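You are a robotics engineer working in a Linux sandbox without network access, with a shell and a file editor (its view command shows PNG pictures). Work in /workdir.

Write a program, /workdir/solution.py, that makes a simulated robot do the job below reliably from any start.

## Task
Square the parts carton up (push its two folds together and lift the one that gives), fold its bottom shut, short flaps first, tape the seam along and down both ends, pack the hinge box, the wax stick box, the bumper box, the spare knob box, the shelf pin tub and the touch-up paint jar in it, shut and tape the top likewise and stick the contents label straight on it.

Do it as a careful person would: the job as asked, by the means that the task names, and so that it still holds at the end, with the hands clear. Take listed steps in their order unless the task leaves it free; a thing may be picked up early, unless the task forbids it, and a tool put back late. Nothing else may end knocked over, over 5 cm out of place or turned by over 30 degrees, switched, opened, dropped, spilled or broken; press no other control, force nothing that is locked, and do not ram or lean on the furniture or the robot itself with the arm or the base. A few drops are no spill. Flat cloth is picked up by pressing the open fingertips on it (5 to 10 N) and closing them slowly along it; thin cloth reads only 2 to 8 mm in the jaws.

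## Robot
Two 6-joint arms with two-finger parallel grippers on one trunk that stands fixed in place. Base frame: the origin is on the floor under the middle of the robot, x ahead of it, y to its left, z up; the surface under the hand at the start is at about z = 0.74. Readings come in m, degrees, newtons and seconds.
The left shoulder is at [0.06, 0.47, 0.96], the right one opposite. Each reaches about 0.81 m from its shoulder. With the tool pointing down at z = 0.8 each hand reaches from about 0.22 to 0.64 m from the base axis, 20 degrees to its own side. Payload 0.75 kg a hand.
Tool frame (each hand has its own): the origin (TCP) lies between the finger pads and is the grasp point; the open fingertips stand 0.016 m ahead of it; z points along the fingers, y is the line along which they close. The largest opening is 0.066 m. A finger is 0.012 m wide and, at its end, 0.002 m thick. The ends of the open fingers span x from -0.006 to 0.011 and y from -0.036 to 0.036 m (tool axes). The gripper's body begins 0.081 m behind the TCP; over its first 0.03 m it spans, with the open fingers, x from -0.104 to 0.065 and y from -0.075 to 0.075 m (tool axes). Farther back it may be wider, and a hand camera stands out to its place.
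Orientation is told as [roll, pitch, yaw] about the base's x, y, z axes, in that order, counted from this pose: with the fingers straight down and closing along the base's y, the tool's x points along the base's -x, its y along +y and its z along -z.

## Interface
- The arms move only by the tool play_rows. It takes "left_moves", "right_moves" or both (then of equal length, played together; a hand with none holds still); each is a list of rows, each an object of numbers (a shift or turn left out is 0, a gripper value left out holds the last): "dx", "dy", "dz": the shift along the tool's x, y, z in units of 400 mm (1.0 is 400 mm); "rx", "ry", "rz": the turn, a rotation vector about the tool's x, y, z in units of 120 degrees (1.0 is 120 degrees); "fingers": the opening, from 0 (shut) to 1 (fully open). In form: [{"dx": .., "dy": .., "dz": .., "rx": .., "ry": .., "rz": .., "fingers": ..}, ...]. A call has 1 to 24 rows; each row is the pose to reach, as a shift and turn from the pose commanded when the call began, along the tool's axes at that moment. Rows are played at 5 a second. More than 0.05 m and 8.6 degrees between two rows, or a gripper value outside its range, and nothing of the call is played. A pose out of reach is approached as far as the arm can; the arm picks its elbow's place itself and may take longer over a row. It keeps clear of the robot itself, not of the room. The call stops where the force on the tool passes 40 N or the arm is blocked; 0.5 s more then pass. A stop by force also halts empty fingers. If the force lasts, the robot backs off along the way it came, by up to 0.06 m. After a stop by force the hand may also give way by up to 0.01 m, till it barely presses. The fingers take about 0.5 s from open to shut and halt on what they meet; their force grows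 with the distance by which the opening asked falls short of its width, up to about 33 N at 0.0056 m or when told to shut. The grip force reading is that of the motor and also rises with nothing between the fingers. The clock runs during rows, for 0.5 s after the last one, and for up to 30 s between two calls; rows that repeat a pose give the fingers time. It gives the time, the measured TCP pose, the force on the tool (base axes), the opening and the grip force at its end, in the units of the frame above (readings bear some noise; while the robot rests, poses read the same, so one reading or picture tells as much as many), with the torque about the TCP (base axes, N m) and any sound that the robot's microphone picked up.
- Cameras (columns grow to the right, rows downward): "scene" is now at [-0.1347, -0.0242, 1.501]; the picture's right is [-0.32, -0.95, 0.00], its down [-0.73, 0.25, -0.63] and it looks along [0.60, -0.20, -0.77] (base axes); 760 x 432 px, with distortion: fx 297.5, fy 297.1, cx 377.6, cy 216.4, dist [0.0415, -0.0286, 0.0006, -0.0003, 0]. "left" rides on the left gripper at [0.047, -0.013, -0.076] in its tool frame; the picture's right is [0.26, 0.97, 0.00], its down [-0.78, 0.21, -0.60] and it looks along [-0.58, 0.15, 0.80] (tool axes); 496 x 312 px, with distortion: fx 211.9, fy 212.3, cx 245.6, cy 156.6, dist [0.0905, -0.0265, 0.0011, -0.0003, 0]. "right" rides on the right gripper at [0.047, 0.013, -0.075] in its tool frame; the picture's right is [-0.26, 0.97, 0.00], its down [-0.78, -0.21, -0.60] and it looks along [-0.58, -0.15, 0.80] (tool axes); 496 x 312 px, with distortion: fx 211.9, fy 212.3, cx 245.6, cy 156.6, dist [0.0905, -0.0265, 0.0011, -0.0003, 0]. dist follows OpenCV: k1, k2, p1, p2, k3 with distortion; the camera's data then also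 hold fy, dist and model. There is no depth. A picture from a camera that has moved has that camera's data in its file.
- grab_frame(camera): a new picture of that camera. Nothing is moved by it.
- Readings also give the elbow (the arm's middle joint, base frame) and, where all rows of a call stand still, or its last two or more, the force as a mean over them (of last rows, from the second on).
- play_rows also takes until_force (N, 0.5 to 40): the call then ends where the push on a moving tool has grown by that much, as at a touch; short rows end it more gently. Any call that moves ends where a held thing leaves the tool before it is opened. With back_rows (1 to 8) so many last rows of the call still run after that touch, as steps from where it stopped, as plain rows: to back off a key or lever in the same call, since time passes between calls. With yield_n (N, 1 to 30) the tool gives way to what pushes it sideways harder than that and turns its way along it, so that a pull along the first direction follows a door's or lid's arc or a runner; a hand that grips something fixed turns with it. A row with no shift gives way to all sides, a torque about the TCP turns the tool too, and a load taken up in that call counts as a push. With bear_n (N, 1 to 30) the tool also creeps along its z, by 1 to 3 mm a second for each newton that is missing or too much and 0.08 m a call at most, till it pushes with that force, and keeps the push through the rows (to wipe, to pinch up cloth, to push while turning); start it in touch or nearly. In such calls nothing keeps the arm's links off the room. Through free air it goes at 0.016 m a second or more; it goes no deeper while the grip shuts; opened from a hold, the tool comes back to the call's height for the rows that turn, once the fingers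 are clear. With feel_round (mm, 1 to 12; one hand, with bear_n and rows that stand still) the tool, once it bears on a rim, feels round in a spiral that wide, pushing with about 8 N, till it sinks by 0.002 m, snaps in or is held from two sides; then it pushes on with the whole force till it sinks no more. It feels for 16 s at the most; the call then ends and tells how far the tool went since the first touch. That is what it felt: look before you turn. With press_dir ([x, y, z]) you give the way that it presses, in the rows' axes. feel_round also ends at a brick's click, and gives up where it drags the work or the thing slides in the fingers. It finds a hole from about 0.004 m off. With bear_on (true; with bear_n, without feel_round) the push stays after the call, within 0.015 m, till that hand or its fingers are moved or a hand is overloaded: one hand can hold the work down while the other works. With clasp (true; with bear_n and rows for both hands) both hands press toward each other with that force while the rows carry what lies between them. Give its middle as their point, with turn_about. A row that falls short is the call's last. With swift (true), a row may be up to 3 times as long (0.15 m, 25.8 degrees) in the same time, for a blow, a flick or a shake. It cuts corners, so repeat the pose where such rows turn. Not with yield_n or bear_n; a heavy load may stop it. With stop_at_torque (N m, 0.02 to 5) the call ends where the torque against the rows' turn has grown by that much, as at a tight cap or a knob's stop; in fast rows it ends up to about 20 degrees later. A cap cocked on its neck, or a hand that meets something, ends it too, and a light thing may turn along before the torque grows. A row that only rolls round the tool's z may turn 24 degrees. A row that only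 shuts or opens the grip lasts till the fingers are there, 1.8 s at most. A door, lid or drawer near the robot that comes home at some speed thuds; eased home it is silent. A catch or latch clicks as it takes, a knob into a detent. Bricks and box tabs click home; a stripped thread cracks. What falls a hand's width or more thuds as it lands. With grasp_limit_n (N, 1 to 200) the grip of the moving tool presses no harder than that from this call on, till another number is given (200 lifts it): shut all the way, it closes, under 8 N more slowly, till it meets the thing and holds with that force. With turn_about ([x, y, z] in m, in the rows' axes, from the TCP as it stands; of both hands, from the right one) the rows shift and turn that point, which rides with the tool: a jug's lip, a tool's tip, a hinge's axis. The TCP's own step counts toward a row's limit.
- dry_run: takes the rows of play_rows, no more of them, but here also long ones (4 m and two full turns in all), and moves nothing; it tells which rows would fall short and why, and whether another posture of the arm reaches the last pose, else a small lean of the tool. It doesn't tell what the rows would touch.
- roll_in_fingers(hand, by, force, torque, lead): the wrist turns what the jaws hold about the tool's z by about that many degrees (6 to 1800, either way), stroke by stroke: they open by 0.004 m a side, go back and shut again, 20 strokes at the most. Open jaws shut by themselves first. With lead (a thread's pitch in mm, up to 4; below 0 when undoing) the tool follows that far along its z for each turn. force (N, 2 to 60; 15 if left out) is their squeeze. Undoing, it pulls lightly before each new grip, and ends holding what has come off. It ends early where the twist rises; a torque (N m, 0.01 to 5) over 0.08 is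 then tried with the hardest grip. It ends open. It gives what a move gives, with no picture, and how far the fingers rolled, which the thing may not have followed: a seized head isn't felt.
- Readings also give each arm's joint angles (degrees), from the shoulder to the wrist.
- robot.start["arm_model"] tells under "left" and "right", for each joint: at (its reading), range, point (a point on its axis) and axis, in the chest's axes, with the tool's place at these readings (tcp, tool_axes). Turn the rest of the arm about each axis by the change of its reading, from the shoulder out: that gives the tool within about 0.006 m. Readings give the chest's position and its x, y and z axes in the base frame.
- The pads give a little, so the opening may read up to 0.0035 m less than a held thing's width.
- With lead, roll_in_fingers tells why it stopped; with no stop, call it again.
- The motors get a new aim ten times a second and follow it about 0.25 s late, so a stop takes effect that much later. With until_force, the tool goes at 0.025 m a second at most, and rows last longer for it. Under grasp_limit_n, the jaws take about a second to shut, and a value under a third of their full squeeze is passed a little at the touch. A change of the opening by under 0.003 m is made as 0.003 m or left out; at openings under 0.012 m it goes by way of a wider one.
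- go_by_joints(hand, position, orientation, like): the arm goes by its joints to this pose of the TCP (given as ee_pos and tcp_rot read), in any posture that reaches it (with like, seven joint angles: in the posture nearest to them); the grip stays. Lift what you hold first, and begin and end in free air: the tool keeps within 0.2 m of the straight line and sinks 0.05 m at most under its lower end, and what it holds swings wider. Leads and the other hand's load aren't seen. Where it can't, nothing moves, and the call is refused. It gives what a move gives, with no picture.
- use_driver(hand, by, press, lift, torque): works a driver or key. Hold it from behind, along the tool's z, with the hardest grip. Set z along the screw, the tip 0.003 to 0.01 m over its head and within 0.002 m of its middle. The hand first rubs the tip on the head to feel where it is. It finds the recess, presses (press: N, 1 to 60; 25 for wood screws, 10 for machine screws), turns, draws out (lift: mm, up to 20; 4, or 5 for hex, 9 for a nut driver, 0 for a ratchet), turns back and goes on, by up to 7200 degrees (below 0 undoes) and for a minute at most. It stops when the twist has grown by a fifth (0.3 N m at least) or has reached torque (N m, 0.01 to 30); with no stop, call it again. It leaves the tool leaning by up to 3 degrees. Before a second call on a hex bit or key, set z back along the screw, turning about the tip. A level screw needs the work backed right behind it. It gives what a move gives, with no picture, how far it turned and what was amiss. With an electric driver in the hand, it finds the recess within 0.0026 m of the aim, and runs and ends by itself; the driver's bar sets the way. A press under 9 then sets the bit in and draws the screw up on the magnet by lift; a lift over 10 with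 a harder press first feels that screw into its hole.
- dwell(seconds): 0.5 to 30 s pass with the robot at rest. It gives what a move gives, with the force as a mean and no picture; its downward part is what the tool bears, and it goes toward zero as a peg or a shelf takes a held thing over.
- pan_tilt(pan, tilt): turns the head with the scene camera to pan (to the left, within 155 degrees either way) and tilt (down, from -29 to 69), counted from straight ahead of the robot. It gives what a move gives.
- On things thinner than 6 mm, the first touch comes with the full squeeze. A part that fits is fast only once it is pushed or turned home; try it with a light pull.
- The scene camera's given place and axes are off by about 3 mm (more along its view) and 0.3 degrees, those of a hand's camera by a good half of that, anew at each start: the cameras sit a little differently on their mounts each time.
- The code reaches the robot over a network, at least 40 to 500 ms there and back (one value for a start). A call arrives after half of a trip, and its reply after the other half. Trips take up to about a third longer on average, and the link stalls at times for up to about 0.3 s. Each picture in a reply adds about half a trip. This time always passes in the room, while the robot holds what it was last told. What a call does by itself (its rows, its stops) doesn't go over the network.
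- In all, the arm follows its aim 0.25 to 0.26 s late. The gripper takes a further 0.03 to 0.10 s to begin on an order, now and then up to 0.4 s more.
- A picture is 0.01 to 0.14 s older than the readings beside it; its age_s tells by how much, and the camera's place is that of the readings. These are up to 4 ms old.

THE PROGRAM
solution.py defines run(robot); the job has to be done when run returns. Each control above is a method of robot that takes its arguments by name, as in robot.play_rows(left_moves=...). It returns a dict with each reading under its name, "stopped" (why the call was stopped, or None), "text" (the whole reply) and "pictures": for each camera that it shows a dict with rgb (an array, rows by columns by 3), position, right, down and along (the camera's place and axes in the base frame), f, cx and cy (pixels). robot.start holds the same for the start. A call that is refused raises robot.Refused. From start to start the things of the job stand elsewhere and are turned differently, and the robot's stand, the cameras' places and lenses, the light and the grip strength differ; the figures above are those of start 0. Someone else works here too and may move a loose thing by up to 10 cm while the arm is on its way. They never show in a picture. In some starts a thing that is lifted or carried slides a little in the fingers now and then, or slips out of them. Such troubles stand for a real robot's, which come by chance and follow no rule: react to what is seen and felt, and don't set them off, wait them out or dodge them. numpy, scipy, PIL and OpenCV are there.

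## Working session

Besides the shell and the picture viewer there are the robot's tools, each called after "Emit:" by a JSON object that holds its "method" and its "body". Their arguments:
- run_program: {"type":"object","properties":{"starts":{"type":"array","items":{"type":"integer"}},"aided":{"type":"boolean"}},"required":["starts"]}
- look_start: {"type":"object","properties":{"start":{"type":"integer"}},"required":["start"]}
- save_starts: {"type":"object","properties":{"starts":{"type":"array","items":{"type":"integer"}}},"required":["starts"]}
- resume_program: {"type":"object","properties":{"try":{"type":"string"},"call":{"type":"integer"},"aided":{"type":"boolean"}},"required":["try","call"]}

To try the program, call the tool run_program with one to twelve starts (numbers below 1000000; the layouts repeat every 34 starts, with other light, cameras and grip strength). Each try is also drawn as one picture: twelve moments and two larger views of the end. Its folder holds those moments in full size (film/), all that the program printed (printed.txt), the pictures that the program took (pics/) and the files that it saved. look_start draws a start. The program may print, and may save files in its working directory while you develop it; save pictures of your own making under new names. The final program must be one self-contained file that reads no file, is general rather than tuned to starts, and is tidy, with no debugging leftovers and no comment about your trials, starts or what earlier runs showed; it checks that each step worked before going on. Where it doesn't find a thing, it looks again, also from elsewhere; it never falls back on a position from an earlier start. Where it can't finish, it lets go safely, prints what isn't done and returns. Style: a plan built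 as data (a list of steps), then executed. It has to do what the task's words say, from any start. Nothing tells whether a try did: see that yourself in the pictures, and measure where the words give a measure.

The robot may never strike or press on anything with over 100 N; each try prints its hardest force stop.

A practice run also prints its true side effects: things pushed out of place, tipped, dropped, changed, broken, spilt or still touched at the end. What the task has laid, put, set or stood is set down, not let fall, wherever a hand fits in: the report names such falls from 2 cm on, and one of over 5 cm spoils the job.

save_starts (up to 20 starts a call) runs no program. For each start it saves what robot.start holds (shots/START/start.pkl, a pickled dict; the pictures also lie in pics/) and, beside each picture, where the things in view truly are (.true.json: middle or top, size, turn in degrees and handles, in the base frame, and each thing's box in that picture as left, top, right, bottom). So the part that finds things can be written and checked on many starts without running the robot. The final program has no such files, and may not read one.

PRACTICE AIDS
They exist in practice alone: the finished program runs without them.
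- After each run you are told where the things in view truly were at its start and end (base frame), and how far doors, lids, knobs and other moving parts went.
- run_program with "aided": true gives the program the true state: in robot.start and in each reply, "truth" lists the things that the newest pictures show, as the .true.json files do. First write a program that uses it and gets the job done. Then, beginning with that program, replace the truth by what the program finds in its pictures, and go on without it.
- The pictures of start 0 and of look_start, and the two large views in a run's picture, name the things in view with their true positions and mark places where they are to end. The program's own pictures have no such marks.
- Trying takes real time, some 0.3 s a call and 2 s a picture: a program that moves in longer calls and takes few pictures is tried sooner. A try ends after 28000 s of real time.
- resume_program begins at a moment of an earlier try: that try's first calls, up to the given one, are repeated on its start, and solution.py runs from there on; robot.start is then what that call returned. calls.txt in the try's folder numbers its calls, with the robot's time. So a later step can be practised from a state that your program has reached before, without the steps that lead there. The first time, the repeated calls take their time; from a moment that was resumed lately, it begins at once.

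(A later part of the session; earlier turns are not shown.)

```bash
cd /workdir && cat src/plan.py && sed -n 1,330p src/skills.py
```

```text
# ---------------------------------------------------------------- the plan

class Job(Labeller):
    def empty_hands(self):
        """Stop pressing, and put down what the hands hold."""
        for hand in HANDS:
            if self.arm[hand].push.any():
                self.lift_off(hand)
        if "gun" not in self.things and self.held[R] is not None:
            self.return_gun()
        for hand, (item, grip) in self.carried.items():
            if item.name not in self.things and item.name not in self.packed and self.held[hand] is not None:
                self.set_down(hand, item, grip)

    def look_round(self):
        """Find the loose items again."""
        loose = [name for name in self.items if name not in self.packed]
        for name in loose:
            self.note_item(self.items[name])
        if loose:
            self.note_items(self.scene(10), loose)
        if self.gun_home and self.held[R] is None:
            self.see_fallen_gun()
        if self.items and self.held[L] is None:
            self.look_for_lost()

    def look_for_carton(self, before):
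        """Find the carton again, as it is thought to be or as it was before."""
        if before is not None:
            view = self.scene()
            carton, share = best_fit(seek_carton(guess, view) for guess in (before, self.carton))
            check(self, "carton", carton, share)  # DEV
            self.note_carton(carton if share > 0.8 else before)

    def attempt(self, action, *arguments):
        """Whatever goes wrong in an action, the job must get the chance to let go safely."""
        try:
            action(self, *arguments)
        except Exception as trouble:
            print("Trouble:", trouble if isinstance(trouble, Trouble) else repr(trouble))
            if not isinstance(trouble, Trouble): import traceback; print('CRASH', traceback.format_exc()); builtins.print('CRASH', repr(trouble))  # DEV
            return False
        return True

    def carry_out(self, step):
        """Do a step; after any trouble, clear the hands, look again and start it anew."""
        before = self.carton
        for _ in range(step.tries):
            if all(self.attempt(*action) for action in step.actions):
                return True
            for action in ((Job.empty_hands,), (Job.rest,), (Job.look_round,), (Job.look_for_carton, before)):
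                self.attempt(*action)
        return False


Step = namedtuple("Step", "what actions tries vital", defaults=(4, True))


def closing(end, stance):
    place = Job.bring_to_closing_place, stance
    return [Step(f"fold the {end} shut, short flaps first", [place, (Job.fold, "short"), (Job.fold, "long")]),
            Step(f"tape the {end}", [place, (Job.tape,), (Job.check_tape,)], 5),
            Step("put the tape gun back", [(Job.restore_gun,)], 2, vital=False)]


PLAN = [
    Step("calibrate the arms and cameras", [(Job.calibrate,)], 2),
    Step("find the things", [(Job.survey,)]),
    *(Step("set the items aside", [(Job.clear_one,)], 5) for _ in ITEMS),
    Step("square the carton up", [(Job.slide_flat,), (Job.square,), (Job.check_square,)], 5),
    Step("stand the carton bottom up", [(Job.bring_to_closing_place, ON_FLAPS)]),
    *closing("bottom", ON_FLAPS),
    Step("turn the carton over", [(Job.bring_to_packing_place,)]),
    *(Step(f"pack the {name}", [(Job.bring_to_packing_place,), (Job.pack, name)], 5) for name in BERTHS),
    *closing("top", UPRIGHT),
    Step("lay the label on", [(Job.take_label,), (Job.lay_label,)]),
    Step("press the label on, straight", [(Job.press_label,)], 2),
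]


def run(robot):
    MOUNT.update(NOMINAL)
    job = Job(robot)
    left = []
    for step in PLAN:
        if any(missed.vital for missed in left) or not job.carry_out(step):
            left.append(step)
    job.attempt(Job.rest)
    print("Not done: " + "; ".join(dict.fromkeys(step.what for step in left)) if left else "The carton is packed, taped and labelled.")


# ---------------------------------------------------------------- getting one's bearings

class Surveyor(Planner):
    lifted = False

    def __init__(self, robot):
        super().__init__(robot)
        self.head, self.items, self.packed, self.carried = None, {}, [], {}
        self.carton = self.placed = self.placed_for = None
        self.awkward, self.lost = dict.fromkeys(ITEMS, 0), set(ITEMS)

    def scene(self, pan=-10, tilt=52):
        if self.head != (pan, tilt):
            self.call("pan_tilt", pan=pan, tilt=tilt)
            self.call("dwell", seconds=0.5)
            self.head = pan, tilt
        return self.look("scene")

    def rest(self, *hands):
        """Take the arms out of the head camera's view, unless they hold or press something."""
        for hand in hands or HANDS:
            busy = self.held[hand] is not None or self.arm[hand].push.any()
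            if not busy and np.linalg.norm(self.target(hand)[0] - REST[hand][0]) > 0.03:
                self.transfer(hand, ik(hand, *REST[hand]))

    def calibrate(self):
        """Find the errors of the joints, mounts and cameras from views of the taped rectangle."""
        self.swing(REST, {L: 1, R: 1})
        shots = [("scene", self.scene(*head), None) for head in ((-50, 58), (15, 50), (-20, 52))]
        mark = find_mark(shots[-1][1])
        for hand in HANDS:
            for p, angles in CALIBRATION_POSES[hand]:
                self.swing({hand: (vec(*p), aim(*angles))})
                self.call("dwell", seconds=0.5)
                shots.append((hand, self.picture(hand), self.arm[hand].q))
            self.swing({hand: REST[hand]})
        fit, support = fit_calibration(shots, mark)
        print(support, fit["mark"])  # DEV
        if min(support[L], support[R]) < 3:
            raise Trouble("the hand cameras see too little of the marked work place")
        self.use_calibration(fit)

    def use_calibration(self, fit):
        self.fit = fit  # DEV
        MOUNT.update(fit["mount"])
        self.camera_fix, self.mark = fit["camera"], vec(*fit["mark"], TABLE)
        for hand, arm in self.arm.items():
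            arm.goal, arm.offset = arm.goal + fit["offset"][hand], fit["offset"][hand]
        self.things["next work place"] = [block(self.mark + vec(0.32, 1.0, 0.14), (0.2, 0.7, 0.28)),
                                          block(self.mark + vec(0.15, 0.935, 0.035), (0.125, 0.67, 0.07))]

    def map_bench(self):
        self.rest()
        views = [self.scene(35), self.scene(10)]
        self.clutter = Clutter(views, self.mark)
        return views[-1]

    def survey(self):
        """Find all the things of the job, and the bare places on the bench."""
        view = self.map_bench()
        self.things["card"] = [find_card(view, self.mark)]
        self.see_feeder()
        self.note_items(view, ITEMS)
        self.see_gun()
        self.see_flat()
        self.look_for_lost()

    def search(self, what, find, fit, pans):
        """Find a thing with the head camera, if need be from other directions and with the arms out of the way."""
        for pan, least in zip(pans, (0.72, 0.66, 0.6)):
            view = self.scene(pan)
            thing, score = find(view)
            thing, share = fit(thing, [view])
            check(self, what, thing, score, share)  # DEV
            if score > 0.3 and share > least:
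                return thing
            self.rest()
        raise Trouble(f"cannot find the {what}")

    def see_feeder(self):
        self.feeder = self.search("label", lambda view: find_label(view, (0.35, self.mark[1] + 0.17), (0.8, self.mark[1] + 0.65)),
                                  fit_label, (0, 10, -10))
        self.things.update(feeder=self.feeder.blocks(), label=self.feeder.label_blocks())
        return self.feeder

    def see_gun(self):
        self.gun = self.search("tape gun", lambda view: find_gun(view, (0.18, -1.05), (0.85, self.mark[1] - 0.1)), fit_gun, (-35, -45, -25))
        self.things["gun"] = self.gun.blocks()
        return self.gun

    def see_flat(self):
        """Find the carton lying flat or, once its fold has been lifted, opened by any angle."""
        def find(view):
            flat, score = find_flat(view, (0.12, -0.85), (0.8, 0.2))
            return flat, max(score, self.lifted)

        def fit(flat, views):
            tubes = [seek_carton(lying_tube(self.flat, angle), *views) for angle in (85, 65, 45, 18) if self.lifted]
            return best_fit([fit_flat(flat, views)] + [(flattened(tube), share - 0.06) for tube, share in tubes if tube.shear < 83])

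        self.flat = self.search("carton", find, fit, (-20, -30, -10))
        self.things["carton"] = (self.flat if self.flat.angle < 10 else lying_tube(self.flat, self.flat.angle)).blocks()
        return self.flat

    def note_item(self, item):
        self.items[item.name], self.things[item.name] = item, item.blocks()

    def all_but(self, name):
        """The blocks of the things that an item on the bench can neither be in nor on."""
        K = self.carton
        inside = [block(K.centre, (LENGTH, WIDTH, HEIGHT), rot(Z, K.yaw))] if K and K.stance == UPRIGHT else []
        return self.blocks((name, "robot", "bench", "label", "carton")) + inside

    def note_items(self, view, names, least=0.15):
        """Note where the picture shows the items, unless they are seen, or may be hidden, where they are known to be."""
        for name in names:
            known = None if name in self.lost else self.items[name]
            item, sure = find_item(name, view, self.mark + vec(-0.18, -0.05, 0), (0.72, 0.8), self.all_but(name))
            check(self, name, item, sure, filling(known, view) if known else -1)  # DEV
            if known is not None and (np.linalg.norm(item.foot - known.foot) < 0.012 or likeness(known, view) > min(sure, 0.45)
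                                      or view.sees(known.points(), self.blocks((name, "bench"))).mean() < 0.4):
                continue
            if sure > (0.3 if item.round else least):
                self.note_item(item)
                self.lost.discard(name)

    def look_for_lost(self):
        """The left hand's camera looks from above for the items that the head camera does not show."""
        for y in (self.mark[1] + 0.36, 0.45, self.mark[1] + 0.15):
            if self.lost:
                view = self.view_from(L, vec(0.34, y, 1.1), vec(0.42, y, TABLE))
                self.note_items(view, [name for name in ITEMS if name in self.lost], 0.3)
        if self.lost:
            raise Trouble(f"cannot find the {min(self.lost)}")


# ---------------------------------------------------------------- moving the items

class Handler(Surveyor):
    @staticmethod
    def pick_way(item, grip):
        p, axes = placed(grip, item.foot, rot(Z, item.yaw))
        return [(p - back * axes[:, 2], axes) for back in (0.08, 0.035, 0)] + [(p + 0.06 * Z, axes)]

    def rate_grip(self, hand, item, grip):
        return self.rate(hand, self.pick_way(item, grip), item.fingers(0.02), (item.name, "bench"))

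    def ranked_grips(self, hand, item, grips):
        """(rating, the item as seen from the end that is gripped, grip), best first."""
        options = [(min(self.rate_grip(hand, held, grip), 0.014) - 0.004 * (1 + grip[1][2, 2]) - 0.02 * (1 - grip[1][1, 1])
                    - 0.00001 * abs(wrap(held.yaw)), held, grip) for held in item.symmetries() for grip in grips]
        return sorted(options, key=lambda option: -option[0])

    def see_item(self, hand, known):
        """Find an item with a hand's camera, near where it is known to be."""
        view = self.look(hand)
        seen, sure = find_item(known.name, view, known.foot - 0.13, known.foot + 0.13, self.all_but(known.name))
        check(self, known.name, seen, sure, filling(known, view))  # DEV
        if (sure < 0.25 or np.linalg.norm(seen.foot - known.foot) > 0.04) and filling(known, view) > 0.7:
            seen = Item(known.name, known.foot, known.yaw, known.size)
        elif sure < 0.2:
            self.lost.add(known.name)
            raise Missing(f"the {known.name} is not where it was")
        self.note_item(seen)
        self.lost.discard(known.name)
        return seen

    def pick(self, hand, name, choose):
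        """Pick an item up; choose(item) gives the item as it is to be gripped, and the grip."""
        for _ in range(4):
            item, grip = choose(self.items[name])
            self.make_ready(hand, self.pick_way(item, grip), 1)
            self.settle(hand)
            seen = self.see_item(hand, self.items[name])
            seen.yaw = item.yaw + (0 if item.round else wrap(seen.yaw - item.yaw, 90 if name == KNOB else 180))
            if np.linalg.norm(seen.foot - item.foot) < 0.012 and abs(seen.yaw - item.yaw) < 12:
                break
        else:
            raise Trouble(f"the {name} does not keep its place")
        _, near, at, up = self.pick_way(seen, grip)
        slant = seen.size[1] * (1 / grip[1][1, 1] - 1) * 1.6
        self.go(hand, *near, fingers=seen.fingers(0.02 + slant))
        self.settle(hand)
        if not self.go(hand, *at, step=0.012):
            self.go(hand, *raised(at, 0.004), step=0.012)
        self.settle(hand, 0.003, 1)
        show(self, hand, 'pick')  # DEV
        there = filling(seen, self.look(hand)); print('  there', name, round(there, 2))
        width = self.grip(hand, 0) if there > 0.45 else 0.0
        print('  width', width)  # DEV
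        if not min(seen.size[:2 if seen.round else 3]) - 0.0035 - 0.002 * seen.round < width < seen.size[1] + 0.006 + slant:
            self.grip(hand, 1)
            self.go(hand, *up)
            raise Trouble(f"the fingers missed the {name}")
        del self.things[name]
        self.held[hand], self.arm[hand].load, self.carried[hand] = seen.balls(grip), (0.6, np.zeros(3)), (seen, grip)
        self.go(hand, *up, step=0.02)
        self.check_holding(hand)
        return seen, grip

    def check_holding(self, hand):
        if self.arm[hand].opening < 0.012:
            self.let_go(hand)
            raise Slipped(f"something slipped out of the {hand} hand")

    def lower(self, hand, pose):
        """Set what the hand holds down at the pose; after a stop the arm may have backed off, so it goes down again, less far."""
        if not any(self.go(hand, *raised(pose, up), step=0.007) for up in (0, 0.004, 0.009)):
            self.go(hand, *raised(pose, 0.016), step=0.007)

    def set_down(self, hand, item, grip):
        hover, near, at, up = self.pick_way(item, grip)
        self.make_ready(hand, [up, at, hover])
        self.go(hand, *raised(at, 0.015))
        self.settle(hand)
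        self.check_holding(hand)
        self.lower(hand, raised(at, -0.002))
        self.let_go(hand)
        self.grip(hand, (self.arm[hand].opening + 0.014) / FULL_OPENING)
        self.trace({hand: [near, hover]})
        self.note_item(item)

    def can_be_packed(self, item):
        return self.ranked_grips(L, item, packing_grips(item)[:1])[0][0] > 0.006

    def free_spot(self, hand, item, grip, places, yaws, margin, suits):
        """The item at the first of the places where it can be set down, and which suits it."""
        stack = stacked(self.blocks((item.name, "bench")))
        for place in places:
            for yaw in yaws:
                spot = Item(item.name, place, yaw, item.size)
                outline = np.vstack([spot.points(), place + np.outer((1, -1), heading(yaw + 90)) * (item.size[1] / 2 + 0.009)])
                if (self.clutter.room(outline) > margin and distances(outline, stack).min() > 0.025
                        and self.rate_grip(hand, spot, grip) > 0.008 and suits(spot)):
                    return spot
        return None

    def move_item(self, hand, name, grips, *where):
        """Bring an item to a free spot; the arguments after its grips are those of free_spot."""
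        spots = []

        def choose(item):
            for rating, held, grip in self.ranked_grips(hand, item, grips(item))[:8]:
                spots.append(rating > 0.002 - 0.003 * min(self.awkward[name], 3) and self.free_spot(hand, held, grip, *where))
                if spots[-1]:
                    print('  grip', hand, round(rating, 4), round(held.yaw), turn_of(grip[1] @ DOWN).round(), spots[-1].foot, spots[-1].yaw)  # DEV
                    return held, grip
            self.awkward[name] += 1
            raise OutOfReach(f"the {hand} hand finds no grip on the {name}")

        _, grip = self.pick(hand, name, choose)
        self.set_down(hand, spots[-1], grip)

    def aside(self):
        """The items that stand out of the way of the work on the carton."""
        return [item for item in self.items.values() if item.foot[1] > 0.30]

    def leaves_all_in_reach(self, spot):
        known, self.things[spot.name] = self.things[spot.name], spot.blocks()
        near = [item for item in self.aside() if item.name != spot.name and np.linalg.norm(item.foot - spot.foot) < 0.17]
        good = all(map(self.can_be_packed, [spot] + near))
        self.things[spot.name] = known
        return good

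    def bring_nearer(self, name):
        """Bring an item that the left hand cannot take well to the middle of the bench."""
        self.map_bench()
        item = self.items[name]
        ways = [(R, square_grips, 0.004), (L, slanting_grips, 0), (R, slanting_grips, 0)]
        hand, grips, _ = max(ways, key=lambda way: self.ranked_grips(way[0], item, way[1](item))[0][0] + way[2])
        middle = vec(0.36, 0.02, TABLE) if hand == R else vec(0.42, 0.1, TABLE)
        places = sorted((middle + vec(x, y, 0) for x in np.arange(-0.08, 0.14, 0.02) for y in np.arange(-0.1, 0.16, 0.02)),
                        key=lambda p: np.linalg.norm(p - middle))
        self.move_item(hand, name, grips, places, (0, 180, 40, -140, -45, 135, 90, -90), 0.012,
                       lambda spot: self.ranked_grips(L, spot, square_grips(spot))[0][0] > 0.01)
        if hand == R:
            self.rest(R)

    def set_aside(self, name):
        item = self.items[name]
        if self.ranked_grips(L, item, square_grips(item))[0][0] < 0.007:
            self.bring_nearer(name)
        places = [vec(x, y, TABLE) for x in np.arange(0.28, 0.54, 0.015) for y in np.arange(0.315, 0.72, 0.005)]
        places = sorted((p for p in places if self.clutter.room([p]) > 0.03), key=lambda p: 0.03 * p[1] + 0.01 * p[0] - self.clutter.room([p]))
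        self.move_item(L, name, square_grips, places, (0, 180), 0.003, self.leaves_all_in_reach)

    def clear_one(self):
        """Set aside the nearest item that is in the way of the work on the carton."""
        waiting = [item for item in self.items.values() if item not in self.aside()]
        if waiting:
            self.set_aside(min(waiting, key=lambda item: (self.awkward[item.name], np.linalg.norm(item.foot - MOUNT[L][0]))).name)
            self.note_items(self.scene(10), [item.name for item in self.items.values() if item not in self.aside()])


# ---------------------------------------------------------------- squaring and carrying the carton

NOT_CARTON = ("carton", "bench")
CLASP_FINGERS, SHUT = {L: 0, R: 0.85}, {L: 0, R: 0}


class Erector(Handler):
    def note_carton(self, carton):
        self.carton, self.things["carton"] = carton, carton.blocks()
        return carton

    def see_carton(self):
        for pan, least in ((-10, 0.8), (-10, 0.8), (5, 0.78), (-25, 0.76)):
            carton, share = seek_carton(self.carton, self.scene(pan))
            check(self, "carton", carton, share)  # DEV
            if share > least:
                return self.note_carton(carton)
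            self.rest()
        raise Trouble(f"cannot find the carton {self.carton.stance}")

    def get_ready(self, see, ways, fingers):
        """Bring the hands to the first poses of ways(thing), and again if the thing has been moved meanwhile."""
        thing = see()
        for _ in range(4):
            planned = ways(thing)
            for hand in planned:
                self.make_ready(hand, planned[hand], fingers[hand])
            thing = see()
            if all(np.linalg.norm(ways(thing)[hand][0][0] - planned[hand][0][0]) < 0.012 for hand in planned):
                for hand in planned:
                    if np.linalg.norm(self.target(hand)[0] - planned[hand][0][0]) > 0.02:
                        self.make_ready(hand, planned[hand], fingers[hand])
                return thing
        raise Trouble("the carton does not keep its place")
```

```bash
cd /workdir && tail -45 runs/101_start29/calls.txt | cut -c1-260
```

```text
190 342.2 s play_rows
191 347.3 s play_rows
192 347.4 s grab_frame
193 354.4 s pan_tilt
194 355.5 s dwell
195 355.6 s grab_frame
196 357.1 s pan_tilt
197 358.2 s dwell
198 358.3 s grab_frame
199 374.8 s play_rows
200 375.6 s play_rows
201 376.8 s play_rows
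202 376.9 s grab_frame
203 378.9 s play_rows
204 380.1 s play_rows
205 381.3 s play_rows
206 382.5 s play_rows
207 384.1 s play_rows
208 385.3 s play_rows
209 385.4 s grab_frame
210 386.9 s play_rows
211 388.3 s play_rows
212 393.4 s play_rows
213 393.4 s grab_frame
214 403.6 s play_rows
215 404.8 s play_rows
216 404.9 s grab_frame
217 406.8 s play_rows
218 408.4 s play_rows
219 408.5 s grab_frame
220 410.1 s play_rows
221 411.6 s play_rows
222 416.6 s play_rows
223 416.8 s grab_frame
224 426.4 s play_rows
225 427.6 s play_rows
226 427.6 s grab_frame
227 429.5 s play_rows
228 431.1 s play_rows
229 432.3 s play_rows
230 432.4 s grab_frame
231 434.1 s play_rows
232 435.5 s play_rows
233 440.7 s play_rows
234 440.8 s grab_frame
```

```bash
cd /workdir && cat src/things.py | sed -n 1,127p; sed -n 1,212p src/ways.py
```

```text
# ---------------------------------------------------------------- the other things of the job

HINGES, WAX, BUMPERS, KNOB, TUB, JAR = ("hinge box", "wax stick box", "bumper box", "spare knob box", "shelf pin tub",
                                        "touch-up paint jar")
ITEMS = {HINGES: ("blue", (0.078, 0.044, 0.040)), WAX: ("orange", (0.075, 0.032, 0.022)), BUMPERS: ("yellow", (0.062, 0.040, 0.020)),
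         KNOB: ("green", (0.046, 0.042, 0.040)), TUB: ("grey", (0.041, 0.041, 0.034)), JAR: ("dark", (0.041, 0.041, 0.042))}


class Item:
    """A thing to pack: the middle of its underside and the direction of its length."""

    def __init__(self, name, foot, yaw, size=None):
        self.name, self.foot, self.yaw = name, np.array(foot, float), yaw
        self.tint, self.round = ITEMS[name][0], name in (TUB, JAR)
        self.size = vec(*ITEMS[name][1]) if size is None else size

    @property
    def upright(self):
        return bool(self.size[2] == ITEMS[self.name][1][2])

    def on_its_side(self):
        return Item(self.name, self.foot, self.yaw, self.size[[0, 2, 1]])

    def blocks(self):
        middle = self.foot + self.size[2] / 2 * Z
        if self.round:
            return [block(middle, self.size * [0.92, 0.38, 1], rot(Z, a)) for a in (0, 45, 90, 135)]
        return [block(middle, self.size, rot(Z, self.yaw))]

    def points(self):
        if self.round:
            return np.vstack([ring(self.foot, 0.019), ring(self.foot + self.size[2] * Z, 0.0205)])
        return corners(self.blocks()[0])

    def symmetries(self):
        turns = range(0, 360, 20) if self.round else range(0, 360, 90 if self.name == KNOB else 180)
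        return [Item(self.name, self.foot, wrap(self.yaw + turn), self.size[[1, 0, 2]] if turn % 180 == 90 else self.size) for turn in turns]

    def fingers(self, spare):
        return min(1.0, (self.size[1] + spare) / FULL_OPENING)

    def grip(self, tilt, along=0.0):
        """Tool pose in the item's frame, closing across it and leaning back along it by tilt."""
        return vec(along, 0, max(0.0195, self.size[2] - 0.015)), rot(Y, -tilt) @ DOWN

    def balls(self, grip):
        r = min(self.size[1:]) / 2
        reach = self.size / 2 - r
        centres = np.array([vec(x, y, self.size[2] / 2) for x in (-reach[0], 0, reach[0]) for y in (-reach[1], reach[1])])
        return np.column_stack([(centres - grip[0]) @ grip[1], np.full(len(centres), 1.15 * r)])


Berth = namedtuple("Berth", "first last across level tilts offset")
BERTHS = {WAX: Berth(-0.066, -0.079, 0.004, 0.007, (-12, -6), 0.0225), BUMPERS: Berth(0.072, 0.086, -0.008, 0.007, (36, 42), -0.016),
          HINGES: Berth(0.002, 0.002, -0.042, 0.006, (8, 14, 20), 0), JAR: Berth(-0.025, -0.025, 0.042, 0.005, (4, 11, 17), 0),
          TUB: Berth(0.042, 0.025, 0.042, 0.006, (20, 26), 0), KNOB: Berth(0.002, 0.002, -0.042, 0.046, (8, 14, 21), 0)}


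def packing_grips(item):
    return [item.grip(tilt, BERTHS[item.name].offset) for tilt in BERTHS[item.name].tilts]


def square_grips(item):
    return [item.grip(tilt) for tilt in (0, 15, -15, 28, -28, 40, 50)]


def slanting_grips(item):
    """Grips for the edge of an arm's reach: the item rights itself between the fingers."""
    return [(p + abs(side) * 0.0002 * Z, rot(Z, turn) @ rot(X, side) @ axes)
            for p, axes in map(item.grip, (20, 35, 48, 60)) for turn in (-30, -15, 0, 15, 30) for side in (-14, 0, 14)]


LABEL, LABEL_LEVEL, LABEL_ACROSS = vec(0.114, 0.076), TABLE + 0.075, 0.044
PINCH = vec(-0.047, 0.013, 0)


class Feeder:
    """The label feeder, given by the middle of its label and the direction from the label's free edge inward."""

    def __init__(self, middle, yaw, level):
        self.middle, self.yaw, self.axes = vec(*middle[:2], level), yaw, rot(Z, yaw)

    def blocks(self):
        return [block(self.middle + self.axes @ vec(0.026, 0, -0.0375), (0.12, 0.12, 0.075), self.axes)]

    def label_blocks(self):
        return [block(self.middle, (*LABEL, 0.002), self.axes)]


ROLLER, HUB, RIM, GUN_LEVEL = vec(0.2355, -0.0348, 0), vec(0.128, 0.0286, 0.024), vec(0.128, 0.0795, -0.029), TABLE + 0.029
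GUN_RED = np.vstack([ring(HUB, 0.0353)] + [corners(block((0.0075, 0, 0), (0.1245, *size))) for size in ((0.018, 0.027), (0.011, 0.034))])
GUN_ROLL = np.vstack([ring(HUB * [1, 1, side], 0.0525) for side in (1, -1)])
GUN_HULL = np.vstack([GUN_ROLL * [1, 1, 0.029 / 0.024], GUN_RED[18:], corners(block(ROLLER, (0.025, 0.025, 0.05)))])
GUN_GRIP = (vec(0.056, 0, 0.003), aim(0, 90, 180))
GUN_BALLS = np.array([(x, 0, 0, 0.018) for x in np.linspace(-0.05, 0.08, 6)]
                     + [(*(HUB * [1, 1, 0] + 0.025 * heading(a)), 0.03) for a in range(0, 360, 60)]
                     + [(0.2376, -0.0348, z, 0.0125) for z in (-0.016, 0, 0.016)] + [(0.2, -0.02, 0, 0.02)])


def in_tool(balls, grip):
    return np.column_stack([(balls[:, :3] - grip[0]) @ grip[1], balls[:, 3]])


GUN_HELD = in_tool(GUN_BALLS, GUN_GRIP)


GUN_RESTS = (0, 0), (-90, -21), (-90, 47), (90, 7), (180, 0)


class Gun:
    """The tape gun on the bench: the middle of its handle, a level direction, its roll about that and its spin about its own axle.

    It belongs on its side, with neither roll nor spin; after a fall it may stand on edge or lie on its other side."""

    def __init__(self, handle, yaw, roll=0, spin=0):
        self.yaw, self.roll, self.spin = yaw, roll, spin
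        self.axes = rot(Z, yaw) @ rot(X, roll) @ rot(Z, spin)
        self.handle = vec(*handle[:2], TABLE - (GUN_HULL @ self.axes[2]).min())

    def at(self, points):
        return self.handle + points @ self.axes.T

    def blocks(self):
        return [block(self.handle + self.axes @ centre, size, self.axes)
                for centre, size in ((vec(0.01, 0, 0), (0.14, 0.02, 0.036)), (vec(0.165, 0.017, 0), (0.17, 0.125, 0.058)))]


# ---------------------------------------------------------------- the hands' ways, given the things' places

L, R = HANDS


def joined(*ways):
    """Ways for both hands, one after the other."""
    return {hand: sum((way[hand] for way in ways), []) for hand in HANDS}


def press_way(flat, goal, force=10):
    """The right hand's open fingertips press on the flat carton and drag it; it follows a turn only while it slides."""
    turn = goal.yaw - flat.yaw
    strokes, way = 1 + 2 * min(4, round(abs(turn) / 4)), []
    for k in range(strokes + 1):
        share, aside = k / strokes, -0.04 * Y * (k % 2 == 1 and k < strokes)
        at = Flat(flat.middle + (goal.middle - flat.middle) * share + aside, flat.yaw + (turn + np.clip(turn, -2.3, 2.3)) * share)
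        way.append((*tip(at.at(-0.015, 0, 0.011), aim(at.yaw + 180, 84)), -force * Z))
    return [raised(way[0], 0.07), raised(way[0], 0.012)] + way + [raised(way[-1], 0.004), raised(way[-1], 0.07)]


def squaring_ways(flat):
    """The left hand's way as a stop at the left fold; the right one's in parts: push, lift, bend over, let back."""
    def stop(along, up, press=0.0):
        return (*tip(flat.at(-0.205, 0.01) + along * u + up * Z, aim(flat.yaw + 15, 48, -90)), -press * Z)

    def poke(angle, push, up=0.0, press=0.0):
        """One fingertip is at the right fold and stays hooked behind it; as that rises, the other one comes down on the upper wall."""
        axes = aim(flat.yaw + 180, np.interp(angle, [40, 75], [45, 80]), np.interp(angle, [40, 85], [28, 45]))
        edge = flat.at(0.035, 0.01, 0.004) + WIDTH * (np.cos(np.radians(angle)) * u + np.sin(np.radians(angle)) * Z)
        push += np.interp(angle, [95, 135], [0, -0.006])
        up += np.interp(angle, [60, 85], [0, -0.005])
        other = axes[:, 1] * np.sign(axes[:, 1] @ (Z - u))
        return (*tip(edge - push * u + up * Z + 0.004 * axes[:, 0] + 0.034 * other, axes), -press * Z)

    u, first = flat.along, flat.angle
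    left = [stop(-0.015, 0.04), stop(-0.014, -0.001, 4), stop(0.004, -0.001, 4), stop(-0.04, 0.02), stop(-0.15, 0.2)]
    rising = [(8, 0.012), (14, 0.012), (20, 0.008)] + [(angle, 0.004) for angle in range(30, 71, 10)] + [(78, 0.002, 0, 3)]
    right = [[poke(first, -0.015, 0.04), poke(first, -0.014, -0.003), poke(first, 0.012 if first < 10 else 0.002, -0.003)],
             [poke(*point) for point in rising if point[0] > first + 3] + [poke(85, 0.001, 0, 10), poke(91, 0.001, 0, 12)],
             [poke(angle, 0, 0, np.interp(angle, [100, 130], [10, 6])) for angle in (97, 105, 115, 125, 135)],
             [poke(angle, 0, up) for angle, up in ((128, 0), (118, 0.002), (108, 0.006), (100, 0.02), (100, 0.055))]]
    return left, right


def lying_tube(flat, angle=85):
    return Carton(flat.at(WIDTH / 2 * (np.cos(np.radians(angle)) - 1)), flat.yaw, LYING, shear=90 - angle)


def flattened(tube):
    return Flat(tube.centre + WIDTH / 2 * (1 - np.sin(np.radians(tube.shear))) * tube.along, tube.yaw, 90 - tube.shear)


Carry = namedtuple("Carry", "roll turn up top force")
CARRIES = {(LYING, ON_FLAPS): Carry(90, -90, 0, 0.94, 12), (ON_FLAPS, ON_FLAPS): Carry(0, 0, 0, 0.91, 12),
           (ON_FLAPS, UPRIGHT): Carry(-35, 180, -0.025, 0.94, 12), (UPRIGHT, UPRIGHT): Carry(180, 0, 0.025, 0.85, 15)}


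def carry_stages(K, goal):
    """Where the clasped point goes, as (point, azimuth, roll): from the carton's place, through the air, to the goal."""
    carry = CARRIES[K.stance, goal.stance]
    start = K.centre + carry.up * K.up
    end = goal.centre + carry.up * np.cos(np.radians(carry.turn)) * Z
    over = [(vec(*(start + (end - start) * k)[:2], carry.top), K.yaw + (goal.yaw - K.yaw) * k, carry.roll + carry.turn * k)
            for k in np.linspace(0, 1, 13)]
    return [(start, *over[0][1:])] + over + [(end, *over[-1][1:])]


def carried_surface(K, stages):
    """Points of the carton all along its way."""
    start, _, first = stages[0]
    own = K.surface() - start
    return np.vstack([p + own @ (rot(Z, az - K.yaw) @ rot(K.along, roll - first)).T for p, az, roll in stages])


def beside(stage):
    return clasp(stage[0] + 0.02 * Z, *stage[1:], 0.035)


def carry_ways(stages):
    return joined(beside(stages[0]), *(clasp(*stage) for stage in stages), beside(stages[-1]))


def clasp(point, az, roll, gap=0.0, force=0.0, skew=0.0):
    """Both hands on the carton's end walls: the left one is a pivot, the right one's two fingertips turn it."""
    u = heading(az)
    up, lean = rot(u, roll) @ Z, np.radians(6 * np.cos(np.radians(roll)))
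    z = rot(Z, skew) @ (-np.cos(lean) * u - np.sin(lean) * up)
    left, right = aim(az, 7), frame(z, np.cross(z, up))
    reach = (LENGTH / 2 + BOARD + 0.001 + gap) * u
    return {L: [(*tip(point - reach + 0.006 * left[:, 0], left), force * u)],
            R: [(*tip(point + reach - 0.002 * right[:, 0], right), -force * u)]}


def flap_ways(K, kind, first, last, effort=1.0):
    """Both hands' shut fingertips push a pair of flaps from one angle to another, against each other."""
    az, ways = K.yaw, {}
    if kind == "short":
        hands = {L: (-1, aim(az - K.shear, 60)), R: (1, aim(az - K.shear + 180, 60))}
        radii, moments, shift = [0.068, 0.05], [0, 0.3, 0.35, 0.3], 0.0
    else:
        hands = {L: (1, aim(az - 28, 42, 90)), R: (-1, aim(az + 91, 55, 180))}
        radii, moments, shift = [0.066, 0.066], [0, 0.4, 0.45, 0.3], -0.055
    for hand, (side, axes) in hands.items():
        hinge, inward = K.hinge(kind, side)
        ways[hand] = []
        for angle in np.linspace(first, last, int(abs(last - first) / 12) + 2):
            radius, moment = np.interp(angle, [60, 110], radii), np.interp(angle, [-3, 15, 45, 90], moments)
            point = on_flap(hinge + shift * K.along, inward, angle, radius, 0.006)
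            ways[hand].append((*tip(point, axes), on_flap(0, inward, angle, 0, -effort * moment / radius)))
    return ways


def hold_way(K):
    """The left hand's open fingertips press one long flap each."""
    axes = aim(K.yaw, 50)
    return [(*tip(K.at(-0.07, 0, up), axes), -force * Z) for up, force in ((0.085, 0), (0.05, 0), (0.03, 3), (0.004, 14))]


def side_hold_way(K):
    """The left hand holds the carton down beside the seam."""
    axes = aim(K.yaw - 45, 27, -90)
    return [(*tip(K.at(-0.068, across, up), axes), -force * Z) for across, up, force in ((0.08, 0.04, 0), (0.06, 0.015, 0), (0.06, 0.004, 12))]


def gun_pose(K, grip, along, up, lean, twist=0.0, push=(0, 0)):
    """The tool pose that puts the roller over the seam; the gun leans forward by lean and pushes along and down."""
    c, s = np.cos(np.radians(lean)), np.sin(np.radians(lean))
    x, y = s * K.along - c * Z, c * K.along + s * Z
    axes = rot(K.along, -twist) @ np.column_stack([x, y, np.cross(x, y)])
    return (*placed(grip, K.at(along, 0, up) - axes @ ROLLER, axes), push[0] * K.along - push[1] * Z)


def tape_ways(K, grip, force=6):
    """The roller's way in parts: to the far wall, up it, over the edge, onto the seam, along it, down the near wall and away."""
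    tail, start, end, twist = (0.043, -60, 66, 14) if K.stance == UPRIGHT else (0.06, -66, 70, 0)
    parts = ([(0.17, -tail + 0.04, start), (0.16, -tail + 0.01, start), (0.14, -tail, start)],
             [(0.133, -tail, start, 0, (-force, 0)), (0.133, -0.008, start, 0, (-force, 0))],
             [(0.145, 0.02, -40), (0.108, 0.025, 0)],
             [(0.108, 0.012, 0, 0, (0, 6)), (0.03, 0.012, 5, 0, (0, 6))],
             [(-0.108, 0.012, 10, 0, (0, 6)), (-0.115, 0.025, 25), (-0.15, 0.015, 56, twist / 3), (-0.148, -0.014, end, twist / 2)],
             [(-0.134, -0.007, end, twist / 2, (force, 0)), (-0.134, -tail - 0.003, end, twist, (force + 2, 0)),
              (-0.147, -tail, end - 10, twist), (-0.153, -0.03, 42, twist / 2), (-0.157, -0.005, 30), (-0.16, 0.03, 20), (-0.16, 0.07, 10)])
    return [[gun_pose(K, grip, *point) for point in part] for part in parts]


def gun_way(gun, grip, tilt):
    """Down to the handle; the tool is tilted sideways a little, which keeps the wrist off its limit."""
    p, axes = gun.handle + gun.axes @ grip[0], gun.axes @ rot(X, -tilt) @ grip[1]
    return [(p - back * axes[:, 2], axes) for back in (0.09, 0.04, 0)]


def raising_way(gun, grip, tilt):
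    """Held out level, the gun would sink between the fingers: it is rolled up on its rim, and only then lifted."""
    rim = gun.handle + gun.axes @ RIM
    way = [(*placed(grip, rim - axes @ RIM, axes), -2.5 * Z) for axes in (gun.axes @ rot(X, -angle) for angle in np.linspace(tilt, 75, 14))]
    return way + [raised(way[-1], 0.06)]


def righting_way(gun, goal, axes):
    """The hand takes the handle from above, carries the gun low to the goal's place and yaw, and rolls it as far as the goal."""
    grip = GUN_GRIP[0] * X + 0.003 * gun.axes[2], gun.axes.T @ axes
    guns = [Gun(gun.handle + (goal.handle - gun.handle) * k, gun.yaw + (goal.yaw - gun.yaw) * k, gun.roll, gun.spin) for k in np.linspace(0, 1, 13)]
    start = gun.roll if gun.roll * goal.roll >= 0 else -gun.roll
    guns += [Gun(goal.handle, goal.yaw, roll, gun.spin) for roll in np.linspace(start, goal.roll, 8)[1:]]
    first, *_, last = poses = [placed(grip, each.handle, each.axes) for each in guns]
    return ([(first[0] - back * axes[:, 2], axes) for back in (0.09, 0.04, 0)], [raised(pose, 0.008) for pose in poses] + [last],
            [(last[0] - back * last[1][:, 2], last[1]) for back in (0.045, 0.08)], guns)


def berth_pose(K, item, grip, along, up, inset=0.0):
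    """The item leans toward the carton's middle, so that the gripper fits between the flaps, and stands on its inner edge."""
    berth = BERTHS[item.name]
    half = np.copysign(item.size[1] / 2, berth.across)
    axes = rot(K.along, 460 * berth.across) @ rot(Z, K.yaw)
    edge = vec(*K.at(along, berth.across * (1 - inset) - half)[:2], TABLE + berth.level + up)
    return placed(grip, edge + half * axes[:, 1], axes)


def packing_way(K, item, grip, inset=0.25):
    """Over the carton, in between the flaps (nearer to the middle by inset), down, along to the berth, down onto it."""
    berth = BERTHS[item.name]
    entry = berth_pose(K, item, grip, berth.first, max(0.025, 0.055 - berth.level), inset)
    return [(vec(*entry[0][:2], 0.985), entry[1]), entry] + [
        berth_pose(K, item, grip, along, up) for along, up in ((berth.first, 0.02), (berth.last, 0.019), (berth.last, -0.001))]


def pinch_axes(yaw, turn):
    return aim(yaw + turn, 14, -90)


def pinching_way(feeder, turn):
    """The left hand takes the label by its free corner and peels it off."""
    p, axes = tip(feeder.middle + feeder.axes @ PINCH - 0.001 * Z, pinch_axes(feeder.yaw, turn))
    return [(p - back * axes[:, 2], axes) for back in (0.075, 0.04, 0)] + [
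        (p + feeder.axes @ by, axes) for by in (vec(-0.01, 0, 0.02), vec(-0.03, 0, 0.06), vec(-0.04, 0.02, 0.13))]


def laying_way(K, turn):
    """The label's far end hangs down and touches first; then the rest is laid on, and the fingers draw back."""
    axes = aim(K.yaw + turn, 8, -90)
    way = [tip(K.at(PINCH[0] + 0.016 * min(1, up / 0.05) ** 2, PINCH[1] + LABEL_ACROSS, up + 0.002), axes)
           for up in (0.1, 0.07, 0.05, 0.04, 0.03, 0.02, 0.008)]
    return way + [(way[-1][0] - back * axes[:, 2] + up * Z, axes) for back, up in ((0.035, 0), (0.085, 0.04))]


def dab_way(K, along):
    """The right hand's open fingertips press the label on."""
    axes = aim(K.yaw + 180, 55)
    return [(*tip(K.at(along, LABEL_ACROSS, up), axes), -force * Z) for up, force in ((0.045, 0), (0.022, 0), (0.007, 0), (0.002, 10))]
```

```bash
cd /workdir && ls runs/101_start29/pics | tail -32; cat mont.py; cat hdr.py; cat src/dev2.py | head -100
```

```text
208_left.json
208_left.png
213_scene.json
213_scene.png
216_left.json
216_left.png
219_left.json
219_left.png
224_scene.json
224_scene.png
227_scene.json
227_scene.png
230_scene.json
230_scene.png
234_left.json
234_left.png
242_left.json
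242_left.png
246_scene.json
246_scene.png
249_left.json
249_left.png
252_left.json
252_left.png
257_scene.json
257_scene.png
260_left.json
260_left.png
264_left.json
264_left.png
269_scene.json
269_scene.png
import sys
from PIL import Image, ImageDraw
# usage: mont.py out cols scale files...
out,cols,sc=sys.argv[1],int(sys.argv[2]),float(sys.argv[3])
ims=[Image.open(f).convert('RGB') for f in sys.argv[4:]]
w=max(int(i.width*sc) for i in ims);h=max(int(i.height*sc) for i in ims)
W=Image.new('RGB',(w*cols,h*((len(ims)+cols-1)//cols)))
for k,(i,f) in enumerate(zip(ims,sys.argv[4:])):
    i=i.resize((int(i.width*sc),int(i.height*sc)),Image.LANCZOS); ImageDraw.Draw(i).text((3,3),f.split('/')[-1],fill=(255,255,0))
    W.paste(i,(w*(k%cols),h*(k//cols)))
W.save(out)
for _f in ('core','world','cam','calib','vision','carton','things','finding','ways','skills','plan','dev','dev2'): exec(compile(open(f'/workdir/src/{_f}.py').read(),_f,'exec'))
_picture = Rig.picture
def _dev_picture(self, camera):
    v = _picture(self, camera)
    if self.reply['time_s'] >= 0:
        os.makedirs('views', exist_ok=True)
        B = [arm_balls(h, a.q, a.opening) for h, a in self.arm.items()]
        pickle.dump(dict(view=v.__dict__, balls=[np.concatenate(p) for p in zip(*B)], truth=dict(self.fresh), pose={h: a.pose for h, a in self.arm.items()}, camera=camera), open(f'views/{self.n:04d}{camera[0]}.pkl', 'wb'))
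    return v
Rig.picture = _dev_picture
def check(g, name, thing, *scores):
    T = g.fresh; e = ''
    if isinstance(thing, Item) and name in T: t = T[name]; e = f"{((thing.foot - t['centre'])[:2] * 1000).round()} {0 if thing.round else wrap(thing.yaw - t['yaw'], 180):.0f}" + (f" TILT {t['tilt']}" if t['tilt'] > 5 else '')
    elif name == 'label' and 'contents label' in T: t = T['contents label']; e = f"{((thing.middle - t['centre'])[:2] * 1000).round()} {thing.yaw - t['yaw'] - 90:.0f}"
    elif name == 'tape gun' and 'red tape gun' in T: t = T['red tape gun']; e = f"{((thing.handle - t['handles'][0])[:2] * 1000).round()} {thing.yaw - t['yaw']:.0f}"
    elif isinstance(thing, Flat):
        e = f'at {thing.middle[:2].round(3)} {thing.yaw:.1f} angle {thing.angle:.0f}'
        if 'left wall' in T: e += f" err {((thing.at(-.12) - T['left wall']['centre'])[:2] * 1000).round()}"
    elif name == 'carton':
        e = f'at {thing.centre[:2].round(3)} {thing.yaw:.1f} sh {thing.shear:.0f} fl {np.round(thing.flaps)}'
        try:
            c, u, a, m, th = box_truth(g, False); sh = (90 - th) * np.sign(np.cross(thing.up, u) @ m)
            e += f" err {((thing.centre - c) * 1000).round()} {thing.yaw - azimuth(u):.1f} sh {thing.shear - sh:.1f} true" + ''.join(f" {T[n]['now']:.0f}" for n in sorted(T, key=lambda n: (n.split()[0] in ('front', 'back'), n)) if n.endswith(('top' if thing.stance == UPRIGHT else 'bottom') + ' flap'))
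        except Exception: pass
    print(f'#{g.n} see {name} {e}', np.round(scores, 2))
SKIP = ('robot', 'arm', 'reply', 'rng', 'fresh', 'placed_for')
def keep(g, tag=''):
    if g.reply['time_s'] < 0: return
    st = dict(job={k: v for k, v in g.__dict__.items() if k not in SKIP}, arms={h: {k: v for k, v in a.__dict__.items() if k in ('sent', 'goal', 'trim', 'load', 'push', 'point', 'offset')} for h, a in g.arm.items()},
              reply={k: v for k, v in g.reply.items() if k != 'pictures'}, truth=dict(TRUTH), placed_for=getattr(g.placed_for, '__name__', None))
    dump(st, f"/workdir/cache/k{start_id(None)}_{g.reply['time_s']:.1f}.pkl"); print('KEEP', tag, 'time', g.reply['time_s'], 'n', g.n)
    open('/workdir/cache/index.txt', 'a').write(f"{os.path.basename(os.getcwd())} start {start_id(None)} time {g.reply['time_s']:.1f} n {g.n} {tag}\n")
class _P(pickle.Pickler):
    def reducer_override(s, o):
        if type(o).__name__ in ('Item', 'Feeder', 'Gun', 'Flat', 'Carton', 'Clutter', 'Tube') and not isinstance(o, type): return dict, ({'__class': type(o).__name__, **o.__dict__},)
        return NotImplemented
def dump(o, f): _P(open(f, 'wb')).dump(o)
def revive(o):
    if isinstance(o, dict):
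        d = {k: revive(v) for k, v in o.items()}
        if '__class' in d: c = globals()[d.pop('__class')]; x = c.__new__(c); x.__dict__.update({**({'spin': 0} if c is Gun else {}), **d}); return x
        return d
    return type(o)(revive(v) for v in o) if type(o) in (list, tuple) else o
def job(robot):
    g = Job(robot); g.n = 0; g.fresh = {t['name'].replace('parts carton ', ''): t for t in robot.start.get('truth', [])}; TRUTH.update(g.fresh)
    t = getattr(robot, '__dict__', {}).get('kept_time', robot.start['time_s'])
    if t > 0:
        fs = sorted((round(abs(float(f.split('_')[-1][:-4]) - t) * 2), -os.path.getmtime(f), f) for f in glob.glob(f"/workdir/cache/k{start_id(None)}_*.pkl"))
        assert fs and fs[0][0] <= 1, ('no kept state', t)
        st = revive(pickle.load(open(fs[0][2], 'rb'))); g.__dict__.update(st['job']); TRUTH.update({**st['truth'], **g.fresh}); MOUNT.update(g.fit['mount'])
        for h, a in g.arm.items(): a.__dict__.update(st['arms'][h])
        g.placed_for = getattr(g, st.get('placed_for') or 'x', None)
    if t > 0 and 'lost' not in st['job']: g.lost = set(ITEMS) - set(g.items)
    if hasattr(g, 'clutter') and not hasattr(g.clutter, 'bare_to'): g.clutter.bare_to = g.mark[1] + .517
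    if robot.start['time_s'] < 0:
        globals().update(find_flat=lambda *a: (g.flat, 1), fit_flat=lambda f, v: (f, 1), fit_carton=lambda c, *a, **k: (c, 1), find_gun=lambda *a: (g.gun, 1), guess_fallen_gun=lambda *a: [g.gun], fit_gun=lambda f, *v: (f, 1),
                         find_label=lambda *a: (g.feeder if len(a) < 4 else Feeder(a[1], a[4], a[3]), 1), fit_hanging_label=lambda *a: (0, 1), share_inside=lambda *a: 1, fit_label=lambda f, v: (f, 1), find_item=lambda n, *a, **k: (g.items[n], 1), tape_contrast=lambda *a: 1, show=lambda *a: 0, box_truth=lambda *a: 0, fit_grip=lambda p, e, grip, *a: (grip, 1), carton=lambda *a: 0)
        _grip = Rig.grip; Sealer.lag = lambda *a: 0; _roll = Sealer.roll; Sealer.roll = lambda s, w: (_roll(s, w), setattr(s, 'heard', 'rip')); globals().update(filling=lambda *a: 1)
        def fake(self, hand, opening, rows=4, **o):
            _grip(self, hand, opening, rows); w = opening * .066 if opening else (min([(np.linalg.norm(i.foot - self.pose(hand)[0]), i.size[1]) for i in self.items.values()] + [(.07, .022 if hand == R else .001)])[1]); self.robot.r[hand + '_opening'] = self.arm[hand].opening = w; return w
        Rig.grip = fake
    return g
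def hush(g):
    g.call('pan_tilt', pan=150, tilt=-29); g.call('grab_frame', camera='scene'); g.head = None
def step(g, f, *a, tries=3):
    for k in range(tries):
        try: print(f'== {f.__name__} {a} t={g.reply["time_s"]:.0f}'); return f(*a)
        except Trouble as e:
            print('TROUBLE', repr(e))
            if k == tries - 1: raise
            g.rest(); g.note_items(g.scene(10), [n for n in g.items if n not in g.packed])
def label_true(g, K):
    t = g.fresh.get('contents label')
    if not t: print(g.n, 'label unseen'); return
    c = np.array(t['centre']) - K.at(0, 0)
    print(f"#{g.n} label u{c@K.along*1000:.0f} a{c@K.across*1000:.0f} z{c[2]*1000:.0f} yaw{wrap(t['yaw']+90-K.yaw):.0f} tilt{t['tilt']}", ((np.array(t['foot_top_z']) - K.at(0, 0)[2]) * 1000).round())
def in_carton(g, name):
    t = g.fresh.get(name); K = g.carton
    if not t: print('   unseen', name); return
    c = np.array(t['centre']) - K.at(0, 0); b = BERTHS[name]
    print(f"   IN {name} du{(c@K.along-b.last)*1000:.0f} da{(c@K.across-b.across)*1000:.0f} yaw{wrap(t['yaw']-K.yaw,180):.0f} tilt{t['tilt']}", ((np.array(t['foot_top_z']) - TABLE) * 1000).round())
def true_item_grip(g, item, grip):
    t = g.fresh.get(item.name)
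    if not t: return
    p, T = g.pose(L); G = T @ grip[1].T
    print('   true   ', ((G.T @ (p - t['centre']) + item.size[2] / 2 * Z - grip[0]) * 1000).round(), 'tilt', t['tilt'], 'planned', np.degrees(np.arccos(G[2, 2])).round())
def devrun(robot, last=99, first=None):
    g = job(robot); t0 = time.time()
    try:
        for number, s in list(enumerate(PLAN))[getattr(g, 'done', 0) if first is None else first:last]:
            print(f'== {number} {s.what} t={g.reply["time_s"]:.0f} real {time.time() - t0:.0f}')
            if not g.carry_out(s):
                print('FAILED', number); builtins.print('FAILED', s.what)
                if s.vital: break
            g.done = number + 1; keep(g, f'{number} {s.what}')
        g.attempt(Job.rest)
        if g.carton is not None: g.scene(); top_picture(g, g.carton)
    finally: hush(g)
    return g
Flat.angle = 2.0
Gun.roll = 0
```

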